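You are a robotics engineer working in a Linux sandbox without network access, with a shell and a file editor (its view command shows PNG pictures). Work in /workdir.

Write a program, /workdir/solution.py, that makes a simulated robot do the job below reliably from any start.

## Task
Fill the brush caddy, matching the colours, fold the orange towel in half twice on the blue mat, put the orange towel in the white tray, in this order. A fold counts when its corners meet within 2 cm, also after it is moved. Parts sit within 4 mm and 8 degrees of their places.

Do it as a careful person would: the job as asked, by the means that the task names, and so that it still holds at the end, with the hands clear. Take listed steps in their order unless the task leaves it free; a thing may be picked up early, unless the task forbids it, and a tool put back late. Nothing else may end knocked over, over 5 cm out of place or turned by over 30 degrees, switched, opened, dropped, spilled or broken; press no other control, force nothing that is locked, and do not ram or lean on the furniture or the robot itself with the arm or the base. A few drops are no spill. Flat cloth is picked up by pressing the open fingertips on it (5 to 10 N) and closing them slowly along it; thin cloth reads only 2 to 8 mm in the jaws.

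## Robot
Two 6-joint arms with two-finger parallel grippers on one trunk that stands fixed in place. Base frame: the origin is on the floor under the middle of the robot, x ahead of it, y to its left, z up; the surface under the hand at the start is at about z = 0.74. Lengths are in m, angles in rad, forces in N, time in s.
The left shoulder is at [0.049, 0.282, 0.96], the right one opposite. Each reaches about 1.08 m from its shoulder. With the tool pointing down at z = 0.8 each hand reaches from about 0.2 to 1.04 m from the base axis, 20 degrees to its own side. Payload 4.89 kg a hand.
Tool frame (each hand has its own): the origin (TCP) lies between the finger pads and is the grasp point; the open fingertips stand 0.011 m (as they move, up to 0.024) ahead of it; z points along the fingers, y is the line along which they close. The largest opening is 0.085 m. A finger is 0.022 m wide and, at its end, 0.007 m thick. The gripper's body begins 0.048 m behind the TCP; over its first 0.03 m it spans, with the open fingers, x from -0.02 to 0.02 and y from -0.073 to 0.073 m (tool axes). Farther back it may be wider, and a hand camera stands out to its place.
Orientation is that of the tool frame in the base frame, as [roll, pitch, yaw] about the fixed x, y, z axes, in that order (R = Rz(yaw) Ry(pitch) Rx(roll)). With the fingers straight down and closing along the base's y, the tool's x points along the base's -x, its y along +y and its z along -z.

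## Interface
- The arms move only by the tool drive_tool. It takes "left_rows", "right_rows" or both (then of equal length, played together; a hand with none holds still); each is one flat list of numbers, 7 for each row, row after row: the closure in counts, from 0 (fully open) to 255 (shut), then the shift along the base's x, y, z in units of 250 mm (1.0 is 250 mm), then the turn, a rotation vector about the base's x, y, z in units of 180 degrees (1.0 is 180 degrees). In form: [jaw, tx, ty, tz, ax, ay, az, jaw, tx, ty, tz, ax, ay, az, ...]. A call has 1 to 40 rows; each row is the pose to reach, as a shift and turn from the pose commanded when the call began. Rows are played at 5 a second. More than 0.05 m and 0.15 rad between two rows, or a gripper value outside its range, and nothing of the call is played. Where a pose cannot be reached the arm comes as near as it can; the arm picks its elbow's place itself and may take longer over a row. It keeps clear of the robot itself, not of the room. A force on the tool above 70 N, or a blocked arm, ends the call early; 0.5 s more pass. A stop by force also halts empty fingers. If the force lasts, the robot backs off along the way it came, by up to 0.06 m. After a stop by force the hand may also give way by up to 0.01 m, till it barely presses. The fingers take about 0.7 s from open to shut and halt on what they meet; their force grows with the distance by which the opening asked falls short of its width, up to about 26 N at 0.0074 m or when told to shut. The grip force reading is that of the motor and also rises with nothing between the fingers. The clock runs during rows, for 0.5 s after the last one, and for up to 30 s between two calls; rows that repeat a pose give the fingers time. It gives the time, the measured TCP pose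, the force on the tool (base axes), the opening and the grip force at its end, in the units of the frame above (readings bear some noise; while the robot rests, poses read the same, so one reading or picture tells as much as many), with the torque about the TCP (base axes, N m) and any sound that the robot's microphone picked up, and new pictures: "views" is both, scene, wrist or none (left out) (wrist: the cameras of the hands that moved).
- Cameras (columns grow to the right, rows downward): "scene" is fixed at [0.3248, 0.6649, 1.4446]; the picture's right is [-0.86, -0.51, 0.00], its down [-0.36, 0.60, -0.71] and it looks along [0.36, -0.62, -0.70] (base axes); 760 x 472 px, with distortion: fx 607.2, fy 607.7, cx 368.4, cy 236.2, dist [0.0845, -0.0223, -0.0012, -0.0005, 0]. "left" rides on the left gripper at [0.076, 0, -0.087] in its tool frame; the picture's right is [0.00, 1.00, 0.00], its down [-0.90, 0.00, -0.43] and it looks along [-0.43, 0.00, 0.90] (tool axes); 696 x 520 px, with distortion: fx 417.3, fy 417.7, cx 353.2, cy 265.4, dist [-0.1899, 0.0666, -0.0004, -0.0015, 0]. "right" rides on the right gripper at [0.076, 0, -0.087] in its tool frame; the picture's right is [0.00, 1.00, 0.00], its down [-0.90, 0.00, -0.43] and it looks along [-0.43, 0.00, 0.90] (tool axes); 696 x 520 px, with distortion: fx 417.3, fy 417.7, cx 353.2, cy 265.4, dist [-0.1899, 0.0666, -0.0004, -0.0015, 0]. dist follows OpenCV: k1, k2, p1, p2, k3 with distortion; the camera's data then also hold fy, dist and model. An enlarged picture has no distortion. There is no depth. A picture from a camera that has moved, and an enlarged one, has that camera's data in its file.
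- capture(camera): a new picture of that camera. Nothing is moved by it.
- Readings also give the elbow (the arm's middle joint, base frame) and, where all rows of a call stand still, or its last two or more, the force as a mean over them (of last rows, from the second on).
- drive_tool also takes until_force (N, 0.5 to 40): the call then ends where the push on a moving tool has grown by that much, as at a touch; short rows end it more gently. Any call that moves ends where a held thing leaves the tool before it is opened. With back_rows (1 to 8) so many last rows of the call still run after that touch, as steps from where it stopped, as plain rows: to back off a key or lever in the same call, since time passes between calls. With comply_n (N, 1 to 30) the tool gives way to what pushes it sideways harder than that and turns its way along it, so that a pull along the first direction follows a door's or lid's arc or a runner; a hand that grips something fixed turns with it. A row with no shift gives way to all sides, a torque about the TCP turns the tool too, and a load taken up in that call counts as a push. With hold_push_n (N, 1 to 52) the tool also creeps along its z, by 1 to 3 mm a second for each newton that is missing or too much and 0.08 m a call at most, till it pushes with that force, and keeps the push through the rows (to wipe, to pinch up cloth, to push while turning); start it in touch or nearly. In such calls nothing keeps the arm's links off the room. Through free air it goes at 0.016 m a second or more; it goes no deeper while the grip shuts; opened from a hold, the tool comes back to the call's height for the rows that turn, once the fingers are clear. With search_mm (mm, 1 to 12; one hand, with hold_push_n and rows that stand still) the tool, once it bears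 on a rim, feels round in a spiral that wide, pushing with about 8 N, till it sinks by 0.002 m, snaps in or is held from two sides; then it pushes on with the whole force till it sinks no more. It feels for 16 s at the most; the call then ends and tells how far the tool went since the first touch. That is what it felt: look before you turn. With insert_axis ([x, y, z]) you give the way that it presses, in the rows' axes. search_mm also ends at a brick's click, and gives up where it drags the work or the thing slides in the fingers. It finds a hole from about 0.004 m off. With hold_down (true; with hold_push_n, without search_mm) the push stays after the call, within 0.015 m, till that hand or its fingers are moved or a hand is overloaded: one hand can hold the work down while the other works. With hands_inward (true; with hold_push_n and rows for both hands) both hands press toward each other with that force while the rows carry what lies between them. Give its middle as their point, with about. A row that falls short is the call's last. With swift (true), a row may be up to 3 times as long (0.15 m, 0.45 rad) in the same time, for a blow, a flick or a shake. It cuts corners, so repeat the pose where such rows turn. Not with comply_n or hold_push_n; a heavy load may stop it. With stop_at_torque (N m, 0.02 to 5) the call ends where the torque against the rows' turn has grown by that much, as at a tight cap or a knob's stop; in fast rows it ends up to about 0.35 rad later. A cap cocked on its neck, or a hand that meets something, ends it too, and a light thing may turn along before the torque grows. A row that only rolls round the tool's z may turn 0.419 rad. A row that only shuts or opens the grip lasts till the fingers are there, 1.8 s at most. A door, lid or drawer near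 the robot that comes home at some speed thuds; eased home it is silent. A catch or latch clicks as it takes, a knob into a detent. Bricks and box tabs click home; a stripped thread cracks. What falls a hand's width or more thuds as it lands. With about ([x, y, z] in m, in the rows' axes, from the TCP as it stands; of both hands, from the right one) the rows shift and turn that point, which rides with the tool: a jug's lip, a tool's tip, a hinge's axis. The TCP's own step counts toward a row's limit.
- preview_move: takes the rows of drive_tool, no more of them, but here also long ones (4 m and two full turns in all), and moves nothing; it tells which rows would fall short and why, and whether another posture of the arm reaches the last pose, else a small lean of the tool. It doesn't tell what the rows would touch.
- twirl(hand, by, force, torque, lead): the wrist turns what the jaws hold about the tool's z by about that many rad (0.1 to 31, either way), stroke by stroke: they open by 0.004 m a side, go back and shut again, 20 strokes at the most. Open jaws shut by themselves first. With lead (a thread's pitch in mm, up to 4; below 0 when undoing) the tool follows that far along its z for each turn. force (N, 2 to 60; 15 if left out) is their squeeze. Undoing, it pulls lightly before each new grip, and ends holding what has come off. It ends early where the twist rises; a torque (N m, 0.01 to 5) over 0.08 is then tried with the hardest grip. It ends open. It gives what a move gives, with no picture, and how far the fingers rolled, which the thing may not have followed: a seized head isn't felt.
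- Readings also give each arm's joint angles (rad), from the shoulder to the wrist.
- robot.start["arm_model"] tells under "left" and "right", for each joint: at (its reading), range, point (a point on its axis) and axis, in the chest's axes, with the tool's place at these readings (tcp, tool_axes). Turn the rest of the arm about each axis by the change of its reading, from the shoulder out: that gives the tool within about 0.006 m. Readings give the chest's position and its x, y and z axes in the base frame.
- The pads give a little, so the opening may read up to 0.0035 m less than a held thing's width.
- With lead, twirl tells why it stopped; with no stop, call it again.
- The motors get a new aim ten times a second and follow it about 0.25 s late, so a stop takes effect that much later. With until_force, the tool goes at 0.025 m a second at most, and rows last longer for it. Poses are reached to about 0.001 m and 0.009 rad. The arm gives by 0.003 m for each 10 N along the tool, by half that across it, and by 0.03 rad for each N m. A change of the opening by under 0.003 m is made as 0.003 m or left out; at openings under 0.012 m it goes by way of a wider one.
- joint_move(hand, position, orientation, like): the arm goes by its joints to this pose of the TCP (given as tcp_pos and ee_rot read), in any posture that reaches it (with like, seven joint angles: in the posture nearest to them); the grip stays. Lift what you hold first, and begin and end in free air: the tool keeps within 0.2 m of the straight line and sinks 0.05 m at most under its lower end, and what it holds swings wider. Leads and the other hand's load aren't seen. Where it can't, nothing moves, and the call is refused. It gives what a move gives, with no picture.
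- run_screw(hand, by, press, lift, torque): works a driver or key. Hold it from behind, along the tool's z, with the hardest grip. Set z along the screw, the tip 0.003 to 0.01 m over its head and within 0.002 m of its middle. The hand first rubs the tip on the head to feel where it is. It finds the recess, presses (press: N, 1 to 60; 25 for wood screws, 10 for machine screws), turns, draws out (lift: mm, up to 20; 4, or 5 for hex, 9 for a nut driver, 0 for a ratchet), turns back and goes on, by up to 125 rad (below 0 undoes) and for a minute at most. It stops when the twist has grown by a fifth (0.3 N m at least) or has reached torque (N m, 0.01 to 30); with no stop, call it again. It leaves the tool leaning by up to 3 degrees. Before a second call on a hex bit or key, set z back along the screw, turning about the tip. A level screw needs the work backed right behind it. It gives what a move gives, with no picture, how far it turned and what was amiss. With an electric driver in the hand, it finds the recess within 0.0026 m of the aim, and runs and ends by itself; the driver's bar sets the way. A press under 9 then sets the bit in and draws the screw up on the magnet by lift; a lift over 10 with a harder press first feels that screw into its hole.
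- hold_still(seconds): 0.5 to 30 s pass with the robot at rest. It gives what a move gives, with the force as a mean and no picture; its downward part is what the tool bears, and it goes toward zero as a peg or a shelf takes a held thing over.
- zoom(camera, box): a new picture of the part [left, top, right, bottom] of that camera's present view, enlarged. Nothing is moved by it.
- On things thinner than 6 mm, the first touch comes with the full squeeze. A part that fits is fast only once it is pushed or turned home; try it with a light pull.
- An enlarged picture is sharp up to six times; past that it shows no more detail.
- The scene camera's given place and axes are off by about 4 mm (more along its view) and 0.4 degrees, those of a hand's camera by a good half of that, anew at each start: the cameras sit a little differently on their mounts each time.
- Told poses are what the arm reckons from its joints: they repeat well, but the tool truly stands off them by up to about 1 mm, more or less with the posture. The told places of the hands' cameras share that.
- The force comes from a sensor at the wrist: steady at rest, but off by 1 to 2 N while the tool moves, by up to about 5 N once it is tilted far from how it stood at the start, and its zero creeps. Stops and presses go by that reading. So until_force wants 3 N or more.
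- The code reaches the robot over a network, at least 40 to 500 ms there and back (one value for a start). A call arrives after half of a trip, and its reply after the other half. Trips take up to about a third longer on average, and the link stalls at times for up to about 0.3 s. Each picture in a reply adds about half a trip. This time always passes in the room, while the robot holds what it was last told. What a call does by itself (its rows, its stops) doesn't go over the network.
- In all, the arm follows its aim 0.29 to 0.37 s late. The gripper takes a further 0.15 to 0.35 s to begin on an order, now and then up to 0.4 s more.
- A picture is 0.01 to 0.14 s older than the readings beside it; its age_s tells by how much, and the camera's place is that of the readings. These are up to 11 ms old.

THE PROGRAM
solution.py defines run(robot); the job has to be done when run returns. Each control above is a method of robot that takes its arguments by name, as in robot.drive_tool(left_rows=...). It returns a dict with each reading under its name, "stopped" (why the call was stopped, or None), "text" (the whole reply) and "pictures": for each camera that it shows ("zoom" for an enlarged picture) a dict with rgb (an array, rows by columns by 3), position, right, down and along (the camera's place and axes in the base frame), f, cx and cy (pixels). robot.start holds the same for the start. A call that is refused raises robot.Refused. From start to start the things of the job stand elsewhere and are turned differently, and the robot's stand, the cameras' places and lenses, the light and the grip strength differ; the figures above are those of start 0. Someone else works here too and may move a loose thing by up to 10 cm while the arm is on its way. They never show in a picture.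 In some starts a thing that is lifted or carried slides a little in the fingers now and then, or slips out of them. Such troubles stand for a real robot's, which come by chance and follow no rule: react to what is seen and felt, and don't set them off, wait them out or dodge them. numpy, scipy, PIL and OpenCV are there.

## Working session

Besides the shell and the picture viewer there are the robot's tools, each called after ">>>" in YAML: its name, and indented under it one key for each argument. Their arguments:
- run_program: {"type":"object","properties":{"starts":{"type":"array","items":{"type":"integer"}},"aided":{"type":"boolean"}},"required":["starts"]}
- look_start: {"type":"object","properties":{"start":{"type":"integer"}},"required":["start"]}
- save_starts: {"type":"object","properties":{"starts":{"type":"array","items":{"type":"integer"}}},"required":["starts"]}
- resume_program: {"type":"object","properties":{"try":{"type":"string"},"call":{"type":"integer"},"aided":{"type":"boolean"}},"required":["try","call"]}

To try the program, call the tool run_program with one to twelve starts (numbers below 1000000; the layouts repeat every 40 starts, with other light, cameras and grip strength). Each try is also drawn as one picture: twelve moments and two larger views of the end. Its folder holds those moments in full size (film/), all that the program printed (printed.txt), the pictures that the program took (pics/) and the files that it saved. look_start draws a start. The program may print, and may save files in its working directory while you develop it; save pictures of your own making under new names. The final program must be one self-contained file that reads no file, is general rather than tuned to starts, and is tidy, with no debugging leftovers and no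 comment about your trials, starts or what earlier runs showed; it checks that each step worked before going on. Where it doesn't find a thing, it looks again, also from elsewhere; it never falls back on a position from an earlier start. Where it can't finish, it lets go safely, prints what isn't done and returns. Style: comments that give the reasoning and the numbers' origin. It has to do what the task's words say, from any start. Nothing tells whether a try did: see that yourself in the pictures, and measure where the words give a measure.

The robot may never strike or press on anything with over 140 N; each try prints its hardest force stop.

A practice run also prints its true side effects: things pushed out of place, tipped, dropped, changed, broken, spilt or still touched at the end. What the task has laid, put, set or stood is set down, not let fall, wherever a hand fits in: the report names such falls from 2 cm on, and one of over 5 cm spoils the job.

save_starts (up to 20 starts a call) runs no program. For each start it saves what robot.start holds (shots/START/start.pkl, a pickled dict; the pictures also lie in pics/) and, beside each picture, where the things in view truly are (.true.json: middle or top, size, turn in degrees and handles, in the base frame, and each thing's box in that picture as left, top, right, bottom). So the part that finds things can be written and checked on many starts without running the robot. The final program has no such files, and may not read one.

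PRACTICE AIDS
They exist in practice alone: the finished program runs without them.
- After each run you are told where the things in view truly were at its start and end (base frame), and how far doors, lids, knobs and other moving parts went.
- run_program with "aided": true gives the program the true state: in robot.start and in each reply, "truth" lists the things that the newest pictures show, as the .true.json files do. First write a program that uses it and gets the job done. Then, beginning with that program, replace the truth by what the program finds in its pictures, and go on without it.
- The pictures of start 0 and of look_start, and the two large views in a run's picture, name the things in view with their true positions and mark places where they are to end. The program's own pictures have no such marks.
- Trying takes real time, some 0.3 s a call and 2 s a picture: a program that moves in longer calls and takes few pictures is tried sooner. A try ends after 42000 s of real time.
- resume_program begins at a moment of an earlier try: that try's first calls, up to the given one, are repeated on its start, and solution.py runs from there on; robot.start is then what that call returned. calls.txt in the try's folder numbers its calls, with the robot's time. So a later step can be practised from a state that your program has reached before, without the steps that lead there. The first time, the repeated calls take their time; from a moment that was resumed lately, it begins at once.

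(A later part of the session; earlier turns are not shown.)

```bash
cd /workdir && ls && wc -l src/*.py dev/*.py && cat src/a_base.py src/b_rig.py
```

```text
dev
pics
runs
shots
solution.py
src
start0
view
  238 src/a_base.py
  149 src/b_rig.py
  248 src/c_caddyvision.py
  395 src/d_caddy.py
   19 dev/c1.py
   25 dev/e1.py
   26 dev/e2.py
   28 dev/e3.py
   17 dev/e4.py
   21 dev/e5.py
    3 dev/e6.py
   20 dev/e7.py
    3 dev/e8.py
   28 dev/geo.py
  243 dev/lib0.py
   17 dev/mont.py
   23 dev/off.py
   13 dev/t1.py
   15 dev/t2.py
   28 dev/t3.py
   45 dev/t4.py
    7 dev/t5.py
   44 dev/t6.py
   17 dev/t7.py
   17 dev/t8.py
    9 dev/t9.py
   30 dev/tail1.py
 1728 total
"""Fill the brush caddy, fold the orange towel twice on the mat, put it in the tray.

Everything is found with the two wrist cameras. Lengths are in m, angles in rad,
places in the base frame.
"""
import itertools

import cv2
import numpy as np
from scipy import ndimage, optimize
from scipy.spatial.transform import Rotation

HANDS = ("left", "right")
TABLE = 0.74        # height of the table; mat and table are flush
OPEN = 0.085        # largest opening of the jaws
UP = np.array([0.0, 0.0, 1.0])


class Failed(Exception):
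    """A step did not work; the text says what was seen or felt."""


# ---------------------------------------------------------------- geometry

def unit(v):
    v = np.asarray(v, float)
    return v / np.maximum(np.linalg.norm(v, axis=-1, keepdims=True), 1e-9)


def heading(angle):
    return np.stack([np.cos(angle), np.sin(angle)], -1)


def bearing(v):
    return float(np.arctan2(v[1], v[0]))


def left_of(v):
    v = np.asarray(v, float)
    return np.stack([-v[..., 1], v[..., 0]], -1)


def wrap(angle, about=0.0):
    """The same angle, within half a turn of `about`."""
    return (angle - about + np.pi) % (2 * np.pi) - np.pi + about


def at_height(xy, z):
    xy = np.asarray(xy, float)[..., :2]
    z = np.asarray(z, float)
    shape = np.broadcast_shapes(xy.shape[:-1], z.shape)
    return np.concatenate([np.broadcast_to(xy, shape + (2,)),
                           np.broadcast_to(z, shape)[..., None]], -1)


def distance(a, b):
    """Distance as seen from above."""
    return np.linalg.norm(np.asarray(a)[..., :2] - np.asarray(b)[..., :2], axis=-1)


def ramp(x, zero, one):
    """A soft threshold: 0 at `zero`, 1 at `one`."""
    return np.clip((x - zero) / (one - zero), 0, 1)


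def tip_ahead(opening):
    """How far the fingertips stand ahead of the TCP (felt on the table at these openings)."""
    return float(np.interp(opening, [0, 0.025, 0.045, 0.065, OPEN],
                           [0.0245, 0.024, 0.0221, 0.018, 0.0113]))


class Pose:
    """A TCP place with the fingers down, turned by `yaw`, then leant.

    At yaw 0 the jaws close along y and the camera is on the robot's side. The fingers point
    toward the level vector `lean`, whose length is the angle. With `ahead`, `pos` is the
    place of the point that far along the fingers instead of the TCP's.
    """

    def __init__(self, pos, yaw=0.0, lean=(0.0, 0.0), ahead=0.0):
        self.yaw = float(yaw)
        self.lean = np.array(lean, float)
        turn = Rotation.from_rotvec([self.lean[1], -self.lean[0], 0])
        turn = turn * Rotation.from_rotvec(UP * yaw)
        self.rot = turn.as_matrix() @ np.diag([-1.0, 1.0, -1.0])
        self.pos = np.array(pos, float) - ahead * self.rot[:, 2]

    @staticmethod
    def of(pos, rot, near_yaw):
        fingers = rot[:, 2]
        lean = unit(fingers[:2]) * np.arccos(np.clip(-fingers[2], -1, 1))
        across = Rotation.from_rotvec([-lean[1], lean[0], 0]).apply(rot[:, 1])
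        return Pose(pos, wrap(bearing(across) - np.pi / 2, near_yaw), lean)

    def point(self, ahead):
        return self.pos + ahead * self.rot[:, 2]

    def shifted(self, by):
        return Pose(self.pos + by, self.yaw, self.lean)

    def toward(self, other, part):
        return Pose(self.pos + part * (other.pos - self.pos),
                    self.yaw + part * (other.yaw - self.yaw),
                    self.lean + part * (other.lean - self.lean))


def climb(score, start, steps, rounds=4):
    """Hill climbing on a grid that is halved `rounds` times. Gives the best place and score."""
    best, steps = np.array(start, float), np.array(steps, float)
    top = score(best)
    for _ in range(rounds):
        for _ in range(12):
            trials = [best + sign * step for step in np.diag(steps) for sign in (-1, 1)]
            values = [score(trial) for trial in trials]
            if max(values) <= top:
                break
            best, top = trials[int(np.argmax(values))], max(values)
        steps = steps / 2
    return best, top


# ---------------------------------------------------------------- pictures

# Hue (degrees), its tolerance and the least saturation of each colour after white balance,
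# measured on the things themselves under many lights.
COLOURS = {
    "red": (2, 11, 0.28), "yellow": (46, 7, 0.46), "green": (130, 26, 0.18),
    "teal": (185, 15, 0.2), "purple": (274, 26, 0.2),
    "wood": (34, 8, 0.25), "blue": (213, 12, 0.35), "orange": (20, 16, 0.5),
}


def white_balance(rgb):
    """The camera's colour cast, taken from the grey table that fills most of a first picture."""
    pixels = rgb[::4, ::4].reshape(-1, 3).astype(float) + 1
    cast = np.ones(3)
    for greyness in (0.3, 0.15, 0.08):
        even = pixels / cast
        grey = (even.min(1) > (1 - greyness) * even.max(1)) & (even.max(1) > 50)
        if grey.sum() > 200:
            cast = np.median(pixels[grey] / pixels[grey].mean(1, keepdims=True), 0)
    return cast


def finger_boxes(opening):
    """Boxes (tool axes: low corner, high corner) round the finger on the tool's +y side."""
    half, tip = opening / 2, tip_ahead(opening)
    return [((-0.011, half, tip - 0.04), (0.011, half + 0.008, tip)),
            ((-0.011, half, tip - 0.05), (0.011, half + 0.015, tip - 0.018)),
            ((-0.018, max(half - 0.012, 0), tip - 0.075), (0.018, half + 0.03, tip - 0.043))]


class View:
    """One picture of a wrist camera, with the means to look up places of the room in it."""

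    def __init__(self, picture, tool, opening, cast, shift):
        self.tool = tool
        self.origin = np.array(picture["position"]) + tool.rot @ shift
        self.axes = np.array([picture["right"], picture["down"], picture["along"]])
        self.focal = np.array([picture["f"], picture["fy"]])
        self.centre = np.array([picture["cx"], picture["cy"]])
        self.dist = np.array(picture["dist"], float)
        self.rgb = (picture["rgb"] / cast).astype(np.float32)
        soft = cv2.GaussianBlur(self.rgb, (0, 0), 0.8)
        self.hue, self.sat, self.val = cv2.split(cv2.cvtColor(soft, cv2.COLOR_RGB2HSV))
        # In logarithms an edge is as strong in a shadow as in the light; the 8 tames the grain.
        self.log = np.log(soft + 8)
        self.free = np.ones(self.hue.shape, np.float32)
        for (low, high), side in itertools.product(finger_boxes(opening), (1, -1)):
            corners = np.array(list(itertools.product(*zip(low, high)))) * [1, side, 1]
            self.hide(tool.pos + corners @ tool.rot.T, 6)

    def hide(self, points, rim=0):
        """Leave out what lies in or behind the hull of these points, and `rim` pixels more."""
        pixels = self.project(points)
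        hull = cv2.convexHull(pixels.round().astype(np.int32))
        if np.abs(pixels).max() < 5000:
            cv2.fillConvexPoly(self.free, hull, 0)
            cv2.polylines(self.free, [hull], True, 0, 2 * rim + 1)

    def project(self, points):
        seen = (np.asarray(points, float) - self.origin) @ self.axes.T
        flat = seen[..., :2] / np.maximum(seen[..., 2:], 1e-3)
        x, y = flat[..., 0], flat[..., 1]
        r2 = np.minimum(x * x + y * y, 2.0)     # the lens formula holds only inside the picture
        k1, k2, p1, p2, k3 = self.dist
        radial = 1 + r2 * (k1 + r2 * (k2 + r2 * k3))
        skew = np.stack([2 * p1 * x * y + p2 * (r2 + 2 * x * x),
                         2 * p2 * x * y + p1 * (r2 + 2 * y * y)], -1)
        bent = flat * radial[..., None] + skew * (r2 < 2.0)[..., None]
        return np.clip(bent * self.focal + self.centre, -1e4, 1e4)

    def sample(self, image, points):
        """The values of `image` where these places of the room appear; 0 outside the picture."""
        pixels = self.project(points)
        rows, cols = pixels[..., 1].ravel(), pixels[..., 0].ravel()
        layers = image.reshape(image.shape[:2] + (-1,))
        values = [ndimage.map_coordinates(layers[..., k], [rows, cols], order=1)
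                  for k in range(layers.shape[2])]
        return np.stack(values, -1).reshape(pixels.shape[:-1] + image.shape[2:])

    def colour(self, name):
        """For each pixel, from 0 to 1, how well it has this colour."""
        if name == "black":
            grey = self.val[(self.sat < 0.15) & (self.free > 0)]
            table = np.percentile(grey, 70) if grey.size > 500 else np.median(self.val)
            return (ramp(self.val / table, 0.5, 0.25) * ramp(self.sat, 0.45, 0.3)).astype("f4")
        hue, tolerance, least = COLOURS[name]
        off = np.abs((self.hue - hue + 180) % 360 - 180)
        return ramp(off, 1.25 * tolerance, 0.75 * tolerance) * ramp(self.sat, 0.7 * least, least)

    def edge(self, points, normals):
        """Strength of the colour step across an outline, at each of its points (0 to 1)."""
        pixel = np.linalg.norm(points - self.origin, axis=-1, keepdims=True) / self.focal[0]
        sides = np.stack([points + normals * pixel, points - normals * pixel])
        outer, inner = self.sample(self.log, sides)
        step = np.linalg.norm(outer - inner, axis=-1)
        return step / (step + 0.4) * self.sample(self.free, sides).min(0)


class Grid:
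    """A square of the table as seen from above; rows run along x, columns along y."""

    def __init__(self, centre, half, step):
        self.step = step
        ticks = np.arange(-round(half / step), round(half / step) + 1) * step
        self.xy = np.stack(np.meshgrid(ticks, ticks, indexing="ij"), -1) + centre[:2]

    def best(self, score):
        index = np.unravel_index(np.argmax(score), score.shape)
        return self.xy[index], float(score[index])

    def match(self, image, template):
        """The mean of image times template, with the template's middle on each cell."""
        kernel = (template / np.abs(template).sum()).astype(np.float32)
        return cv2.filter2D(image.astype(np.float32), -1, kernel, borderType=cv2.BORDER_CONSTANT)


def camera_shift(view):
    """How far (tool axes) the camera truly stands off its told place, and how sure that is.

    The told place is off by up to 4 mm, more than a hole's play. The open fingers are always
    in view, dark against the table, so their outline is slid to where the picture has it.
    """
    # Corners of a pad's outline, fitted to many pictures, and each side's outward direction.
    front, back, tip, inner, outer = 0.0086, -0.0108, 0.0118, 0.0426, 0.0507
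    sides = np.array([((front, inner, tip), (front, outer, tip), (1, 0, 1)),
                      ((front, inner, tip), (back, inner, tip), (0, -1, 1)),
                      ((back, inner, tip), (back, inner, tip - 0.036), (-1, -1, 0)),
                      ((front, outer, tip), (front, outer, tip - 0.012), (1, 1, 0))])
    sides = np.concatenate([sides, sides * [1, -1, 1]]) @ view.tool.rot.T
    part = np.linspace(0.15, 0.85, 8)[:, None, None]
    points = view.tool.pos + sides[:, 0] + part * (sides[:, 1] - sides[:, 0])
    rays = unit(points - view.origin)
    normals = unit(sides[:, 2] - rays * np.sum(sides[:, 2] * rays, -1, keepdims=True))
    brightness = view.log.mean(2)

    def score(shift, width):
        moved = points - view.tool.rot @ shift
        both = np.stack([moved + width * normals, moved - width * normals])
        outside, inside = view.sample(brightness, both)
        return np.clip(outside - inside, 0, 1.2).mean()

    coarse = itertools.product(np.arange(-0.006, 0.0061, 0.0015), repeat=3)
    shift = max(coarse, key=lambda trial: score(trial, 0.001))
    shift, _ = climb(lambda trial: score(trial, 0.0007), shift, [0.0007] * 3, 2)
    return climb(lambda trial: score(trial, 0.0003), shift, [0.0004] * 3, 4)


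# ---------------------------------------------------------------- the robot

class Rig:
    """The two arms: moves along poses, reads the hands and takes calibrated pictures."""

    def __init__(self, robot):
        self.robot = robot
        self.reading = robot.start
        self.asked, self.axis, self.cast, self.shift, self.sure = {}, {}, {}, {}, {}
        for hand in HANDS:
            self.asked[hand] = self.opening(hand) if self.opening(hand) > 0.012 else 0.0
            first_joint = robot.start["arm_model"][hand]["point"][0]
            self.axis[hand] = np.add(robot.start["chest position"], first_joint)
            self.cast[hand] = white_balance(robot.start["pictures"][hand]["rgb"])
            self.shift[hand], self.sure[hand] = np.zeros(3), 0.0

    def pose(self, hand):
        rot = Rotation.from_euler("xyz", self.reading[hand + "_ee_rot"]).as_matrix()
        joints = self.reading[hand + "_joint angles"]
        # The last joint less the first one is the yaw, with its whole turns.
        return Pose.of(self.reading[hand + "_tcp_pos"], rot, joints[6] - joints[0])

    def opening(self, hand):
        return self.reading[hand + "_grip_width"]

    def force(self, hand):
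        return np.array(self.reading[hand + "_contact_force"])

    def outward(self, hand, xy):
        return unit(np.asarray(xy)[:2] - self.axis[hand][:2])

    def spare_reach(self, hand, pose):
        """How much farther the arm could stretch at this pose. Lengths are the arm model's."""
        wrist = pose.point(-0.242)
        out = self.outward(hand, wrist)
        pitch = np.arctan2(pose.rot[:2, 2] @ out, -pose.rot[2, 2])
        level = np.sqrt(max(distance(wrist, self.axis[hand]) ** 2 - 0.127 ** 2, 0))
        rise = wrist[2] - self.axis[hand][2]
        return 0.817 - np.hypot(level - 0.1 * np.cos(pitch), rise - 0.1 * np.sin(pitch))

    def reaching(self, hand, pos, yaw=0.0, lean=(0.0, 0.0), ahead=0.0):
        """This pose, leant outward as far as the arm needs to get there."""
        for more in np.arange(0, 1.0, 0.025):
            pose = Pose(pos, yaw, lean + more * self.outward(hand, pos), ahead)
            if self.spare_reach(hand, pose) > 0.012:
                break
        return pose

    def view(self, hand):
        """The picture of the last reply if it has one of this hand, else a new one."""
        picture = (self.reading.get("pictures") or {}).get(hand)
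        if picture is None:
            picture = self.robot.capture(camera=hand)["pictures"][hand]
        state = picture, self.pose(hand), self.opening(hand), self.cast[hand]
        if self.opening(hand) > OPEN - 0.0005 and self.sure[hand] < 0.8:
            shift, sure = camera_shift(View(*state, np.zeros(3)))
            if sure > max(self.sure[hand], 0.5):
                self.shift[hand], self.sure[hand] = shift, sure
        return View(*state, self.shift[hand])

    def move(self, paths, speed=0.24, turn=0.7, least=1, rest=0, **options):
        """Take each hand through its list of (pose, opening); None keeps either as it is.

        The hands keep in step. A leg takes `least` rows or more, and `rest` rows end the path.
        The top speeds are just under the 0.05 m and 0.15 rad that a row may have.
        Gives why the robot stopped early, or None.
        """
        now = {hand: (self.pose(hand), self.asked[hand]) for hand in paths}
        base = {hand: now[hand][0] for hand in paths}
        rows = []
        for leg in zip(*paths.values()):
            goal, count = {}, least
            for hand, (pose, opening) in zip(paths, leg):
                old, asked = now[hand]
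                pose = pose or old
                goal[hand] = (pose, asked if opening is None else opening)
                angle = np.hypot(pose.yaw - old.yaw, np.linalg.norm(pose.lean - old.lean))
                seconds = max(np.linalg.norm(pose.pos - old.pos) / speed, angle / turn)
                count = max(count, int(np.ceil(5 * seconds - 1e-6)))
            for part in np.arange(1, count + 1) / count:
                rows.append({hand: (now[hand][0].toward(goal[hand][0], part),
                                    now[hand][1] + part * (goal[hand][1] - now[hand][1]))
                             for hand in paths})
            now = goal
        rows += rows[-1:] * rest
        while rows:
            # A call has 40 rows at most; its turns stay under half a turn to be unambiguous.
            call = list(itertools.takewhile(
                lambda row: all(abs(row[hand][0].yaw - base[hand].yaw) < 2.5 for hand in paths),
                rows[:40]))
            rows = rows[len(call):]
            arguments = {key: value for key, value in options.items()
                         if key != "views" or not rows}
            for hand in paths:
                arguments[hand + "_rows"] = [
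                    number for row in call for number in self.row(base[hand], *row[hand])]
                base[hand], self.asked[hand] = call[-1][hand]
            self.reading = self.robot.drive_tool(**arguments)
            if self.reading["stopped"]:
                return self.reading["stopped"]
        return None

    @staticmethod
    def row(base, pose, opening):
        jaw = round(255 * (1 - min(opening, OPEN) / OPEN))
        turn = Rotation.from_matrix(pose.rot @ base.rot.T).as_rotvec()
        return [jaw, *map(float, (pose.pos - base.pos) / 0.25), *map(float, turn / np.pi)]

    def go(self, hand, *poses, opening=None, **options):
        """One hand through these poses; the opening changes on the first leg."""
        return self.move({hand: [(pose, opening) for pose in poses or [None]]}, **options)

    def look(self, hand, *poses, opening=None):
        """Go there, come to rest so that picture and pose agree, and take a picture."""
        self.go(hand, *poses, opening=opening, rest=1, views="wrist")
        return self.view(hand)
```

```bash
cd /workdir && cat src/c_caddyvision.py
```

```text
# ---------------------------------------------------------------- seeing the caddy and its parts

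# The caddy, measured in pictures from above: a wooden block with two rows of three holes.
# Each hole has a coloured ring 6 mm wide. Listed: place along and across, and radius.
CADDY_HALF = np.array([0.085, 0.0575])
CADDY_TOP = TABLE + 0.036
HOLES = np.array([(-0.056, -0.028, 0.0132), (0.0, -0.028, 0.0132), (0.056, -0.028, 0.0132),
                  (-0.056, 0.028, 0.0183), (0.0, 0.028, 0.0132), (0.056, 0.028, 0.0183)])
RING = 0.006


class Caddy:
    """Where the caddy stands, and which hole has which colour."""

    def __init__(self, xy, yaw, colours=None):
        self.xy, self.yaw, self.colours = np.array(xy), float(yaw), colours

    def place(self, local):
        along = heading(self.yaw)
        local = np.asarray(local)
        return self.xy + local[..., :1] * along + local[..., 1:2] * left_of(along)

    def hole(self, colour):
        return self.place(HOLES[self.colours.index(colour), :2])

    def gap(self, xy):
        """How far outside the block these places lie (below 0: inside)."""
        along = heading(self.yaw)
        local = np.stack([(xy - self.xy) @ along, (xy - self.xy) @ left_of(along)], -1)
        over = np.abs(local) - CADDY_HALF
        return np.linalg.norm(np.maximum(over, 0), axis=-1) + np.minimum(over.max(-1), 0)

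    def circles(self, widen):
        """Points and outward normals of a circle round each hole, `widen` off its edge."""
        out = heading(np.linspace(0, 2 * np.pi, 36, endpoint=False))
        xy = self.place(HOLES[:, :2])[:, None] + (HOLES[:, 2, None, None] + widen) * out
        return at_height(xy, CADDY_TOP), at_height(np.broadcast_to(out, xy.shape), 0)

    def outline(self):
        """Points and normals of all edges of the top."""
        points, normals = np.concatenate([self.circles(0), self.circles(RING)], 1).reshape(2, -1, 3)
        sides = heading(np.arange(4) * np.pi / 2)[:, None]
        border = (sides + np.linspace(-0.95, 0.95, 30)[:, None] * left_of(sides)) * CADDY_HALF
        out = np.repeat(self.place(sides) - self.xy, 30, 1)
        return (np.concatenate([points, at_height(self.place(border), CADDY_TOP).reshape(-1, 3)]),
                np.concatenate([normals, at_height(out, 0).reshape(-1, 3)]))


def caddy_template(yaw, step):
    """What the top should show, turned by `yaw`: weights for wood and for coloured rings."""
    xy = Grid(np.zeros(2), 0.11, step).xy
    local = np.stack([xy @ heading(yaw), xy @ left_of(heading(yaw))], -1)
    off_hole = np.min([distance(local, hole) - hole[2] for hole in HOLES], 0)
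    off_block = (np.abs(local) - CADDY_HALF).max(-1)
    rings = (off_hole > 0) & (off_hole < RING)
    face = (off_hole > RING) & (off_block < 0)
    round_it = (off_block > 0) & (off_block < 0.008)
    return face - 1.0 * rings - 0.5 * round_it, rings - 0.5 * face


def fit_caddy(view, caddy):
    """Set the edges of rings and block on the picture's edges. Gives the caddy and how well
    the part of it that shows fits, from 0 to 1; a true fit gives 0.5 to 0.6."""
    def score(place):
        return view.edge(*Caddy(place[:2], place[2]).outline()).sum()

    place, total = climb(score, [*caddy.xy, caddy.yaw], [0.001, 0.001, 0.015], 4)
    caddy = Caddy(place[:2], place[2], caddy.colours)
    fit = total / max(view.sample(view.free, caddy.outline()[0]).sum(), 60)
    if caddy.colours:
        # The holes repeat, so a caddy moved by just one hole would fit but for its colours.
        rings = [(view.sample(view.colour(colour) * view.free, ring), view.sample(view.free, ring))
                 for colour, ring in zip(caddy.colours, caddy.circles(RING / 2)[0])
                 if colour != "black"]
        right, shown = np.sum(rings, (0, 2))
        fit *= ramp((right + 3) / (shown + 3), 0.3, 0.6)
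    return caddy, fit


def find_caddy(view, near, reach):
    """The caddy within `reach` of `near` and how well it fits, from 0 to 1."""
    grid = Grid(near, reach + 0.11, 0.002)
    top = at_height(grid.xy, CADDY_TOP)
    paints = np.max([view.colour(part.colour) for part in PARTS if part.colour != "black"], 0)
    wood = view.sample(view.colour("wood") * ramp(view.sat, 0.68, 0.56) * view.free, top)
    paint = view.sample(paints * view.free, top)
    trials = []
    for yaw in np.radians(np.arange(0, 360, 4)):
        for_wood, for_paint = caddy_template(yaw, grid.step)
        xy, score = grid.best(grid.match(wood, for_wood) + grid.match(paint, for_paint))
        trials.append((score, *xy, yaw))
    score, x, y, yaw = max(trials)
    # The block looks nearly the same turned half round; only the rings' sizes tell.
    both = [fit_caddy(view, Caddy((x, y), yaw + turn)) for turn in (0, np.pi)]
    return max(both, key=lambda found: found[1])[0], score


def read_ring_colours(view, caddy):
    """The colour of each hole, or None if some ring doesn't show its colour."""
    rings = caddy.circles(RING / 2)[0]
    match = np.zeros((len(HOLES), len(PARTS)))
    for k, part in enumerate(PARTS):
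        # The black ring shines grey under a lamp, so it is told by having no colour.
        has = ramp(view.sat, 0.4, 0.25) if part.colour == "black" else view.colour(part.colour)
        fits = np.abs(HOLES[:, 2] - part.radius) < 0.003
        match[:, k] = view.sample(has * view.free, rings).mean(1) * fits
    holes, parts = optimize.linear_sum_assignment(-match)
    return [PARTS[k].colour for k in parts] if match[holes, parts].min() > 0.25 else None


class Part:
    """A brush or bottle: a coloured cylinder, with bristles or a cap from `body` up to `height`."""

    def __init__(self, colour, kind):
        self.colour, self.name = colour, f"{colour} {kind}"
        # Measured in side views. A bottle's lowest 10 mm are clear, so its colour begins higher.
        # It is gripped high on the body, so that the fingers stay over its neighbours in the caddy.
        sizes = {"brush": (0.012, 0.0, 0.07, 0.088, 0.055),
                 "bottle": (0.0173, 0.01, 0.072, 0.1, 0.06)}
        self.radius, self.clear, self.body, self.height, self.grip = sizes[kind]

    def hull(self, foot, axis=UP):
        """Points round both ends."""
        across = unit(np.cross(axis, [0.6, 0.7, 0.4]))
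        turn = heading(np.linspace(0, 2 * np.pi, 12, endpoint=False))
        rim = (self.radius + 0.001) * turn @ [across, np.cross(axis, across)]
        return np.concatenate([foot + rim, foot + self.height * axis + rim])


PARTS = [Part(colour, "brush") for colour in ("red", "green", "yellow", "black")]
PARTS += [Part(colour, "bottle") for colour in ("teal", "purple")]
TOP_RADIUS = 0.0112     # of the bristles and of the cap alike


def sight_lines(view, foot, axis):
    """Directions square to a cylinder's axis: away from the camera and sideways; and the slant."""
    ray = unit(foot + 0.035 * axis - view.origin)
    across = ray - axis * np.sum(ray * axis, -1, keepdims=True)
    return unit(across), np.cross(axis, unit(across)), np.linalg.norm(across, axis=-1)


def part_score(view, has, part, foot, axis=UP, lowest=0.0):
    """How well the part's colour fits the picture with its foot at these places, and how much
    of it shows there. What is nearer its foot than `lowest` is hidden."""
    away, side, slant = sight_lines(view, foot, axis)
    r = part.radius
    along = np.linspace(max(part.clear, lowest) + 0.006, part.body - 0.006, 4)

    def ribs(offsets, along=along):
        return np.stack([foot + offset + t * axis for offset in offsets for t in along], -2)

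    body = ribs([r * (np.sin(a) * side - np.cos(a) * away) for a in (-0.8, 0, 0.8)])
    free = view.sample(view.free, body)
    score = (view.sample(has, body) * free).sum(-1) / np.maximum(free.sum(-1), 1)
    not_there = [(0.8, ribs([(r + 0.005) * side, -(r + 0.005) * side]))]
    if not lowest:
        not_there.append((0.3, ribs([-(r + 0.002) * away], [-0.004, -0.01])))
    if part.colour != "black":      # bristles may be black
        not_there.append((0.3, ribs([0 * away], [part.height])))
    for weight, points in not_there:
        score -= weight * view.sample(has, points).mean(-1)
    # Seen along its axis, a part shows next to nothing of its side.
    return score, free.mean(-1) * ramp(slant, 0.03, 0.25)


def joint_score(views, maps, part, foot, axis=UP, lowest=0.0):
    """The part's score over several pictures, each counting as far as it shows the part."""
    scores, shown = np.swapaxes([part_score(view, has, part, foot, axis, lowest)
                                 for view, has in zip(views, maps)], 0, 1)
    return (scores * shown).sum(0) / (shown.sum(0) + 0.2)


def colour_maps(views, part):
    return [view.colour(part.colour) * view.free for view in views]


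def find_part(views, part, grid, caddy, axes=(UP,)):
    """The most likely foot of the part on the table, its axis (one of `axes`), and the score."""
    maps, trials = colour_maps(views, part), []
    for axis in axes:
        height = TABLE + part.radius * (1 - axis[2])
        feet = at_height(grid.xy - part.body / 2 * axis[:2], height)    # the grid is of middles
        score = joint_score(views, maps, part, feet, axis)
        xy, score = grid.best(score * (caddy.gap(grid.xy) > part.radius - 0.004))
        trials.append((at_height(xy - part.body / 2 * axis[:2], height), axis, score))
    return max(trials, key=lambda trial: trial[2])


LEVEL_AXES = at_height(heading(np.arange(16) * np.pi / 8), 0)


def outline_score(view, has, part, foot, axis=UP):
    """How well the part's two side lines lie on edges of the picture, with its colour inside."""
    out = sight_lines(view, foot, axis)[1] * np.array([1, -1])[:, None, None]
    along = np.linspace(part.clear + 0.004, part.body - 0.008, 14)[:, None]
    points = foot + along * axis + part.radius * out
    return (view.edge(points, out) * (0.3 + view.sample(has, points - 0.003 * out))).mean()


def fit_standing(views, part, foot):
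    """The exact foot of a standing part; each picture fixes it across its line of sight."""
    maps = [view.colour(part.colour) for view in views]

    def score(xy):
        return np.mean([outline_score(view, has, part, at_height(xy, TABLE))
                        for view, has in zip(views, maps)])

    trials = Grid(foot, 0.005, 0.001).xy.reshape(-1, 2)
    return at_height(climb(score, max(trials, key=score), [0.0005, 0.0005], 2)[0], TABLE)


def fit_lying(views, part, foot, axis):
    """The exact foot and axis of a lying part. Its top is the end that shows bristles or a cap."""
    maps = colour_maps(views, part)
    middle = foot + part.body / 2 * axis

    def laid(place):
        axis = at_height(heading(place[2]), 0)
        return at_height(place[:2], foot[2]) - part.body / 2 * axis, axis

    def score(place):
        lines = [outline_score(view, has, part, *laid(place)) for view, has in zip(views, maps)]
        return joint_score(views, maps, part, *laid(place)) + np.mean(lines)

    def busy_top(foot, axis):
        across = np.cross(UP, axis)
        points = (foot + np.linspace(part.body + 0.005, part.height - 0.003, 8)[:, None, None] * axis
                  + np.linspace(-TOP_RADIUS - 0.001, TOP_RADIUS + 0.001, 40)[:, None] * across)
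        return np.mean([view.edge(points, across).mean() for view in views])

    both = [laid(climb(score, [*middle[:2], bearing(axis) + turn], [0.004, 0.004, 0.1])[0])
            for turn in (0, np.pi)]
    return max(both, key=lambda found: busy_top(*found))


MAT_HALF = 0.21     # the mat is square and lies square to the robot


def find_mat(views, near, reach):
    """The mat's middle: where blue and the towel's orange fill its square. And the score."""
    grid = Grid(near, reach + MAT_HALF + 0.04, 0.005)
    table = at_height(grid.xy, TABLE)
    seen = sum(view.sample((2 * np.maximum(view.colour("blue"), view.colour("orange")) - 1)
                           * view.free, table) for view in views)
    inside = np.abs(Grid(np.zeros(2), MAT_HALF + 0.04, grid.step).xy).max(-1) <= MAT_HALF
    return grid.best(grid.match(np.clip(seen, -1, 1), 2.0 * inside - 1))
```

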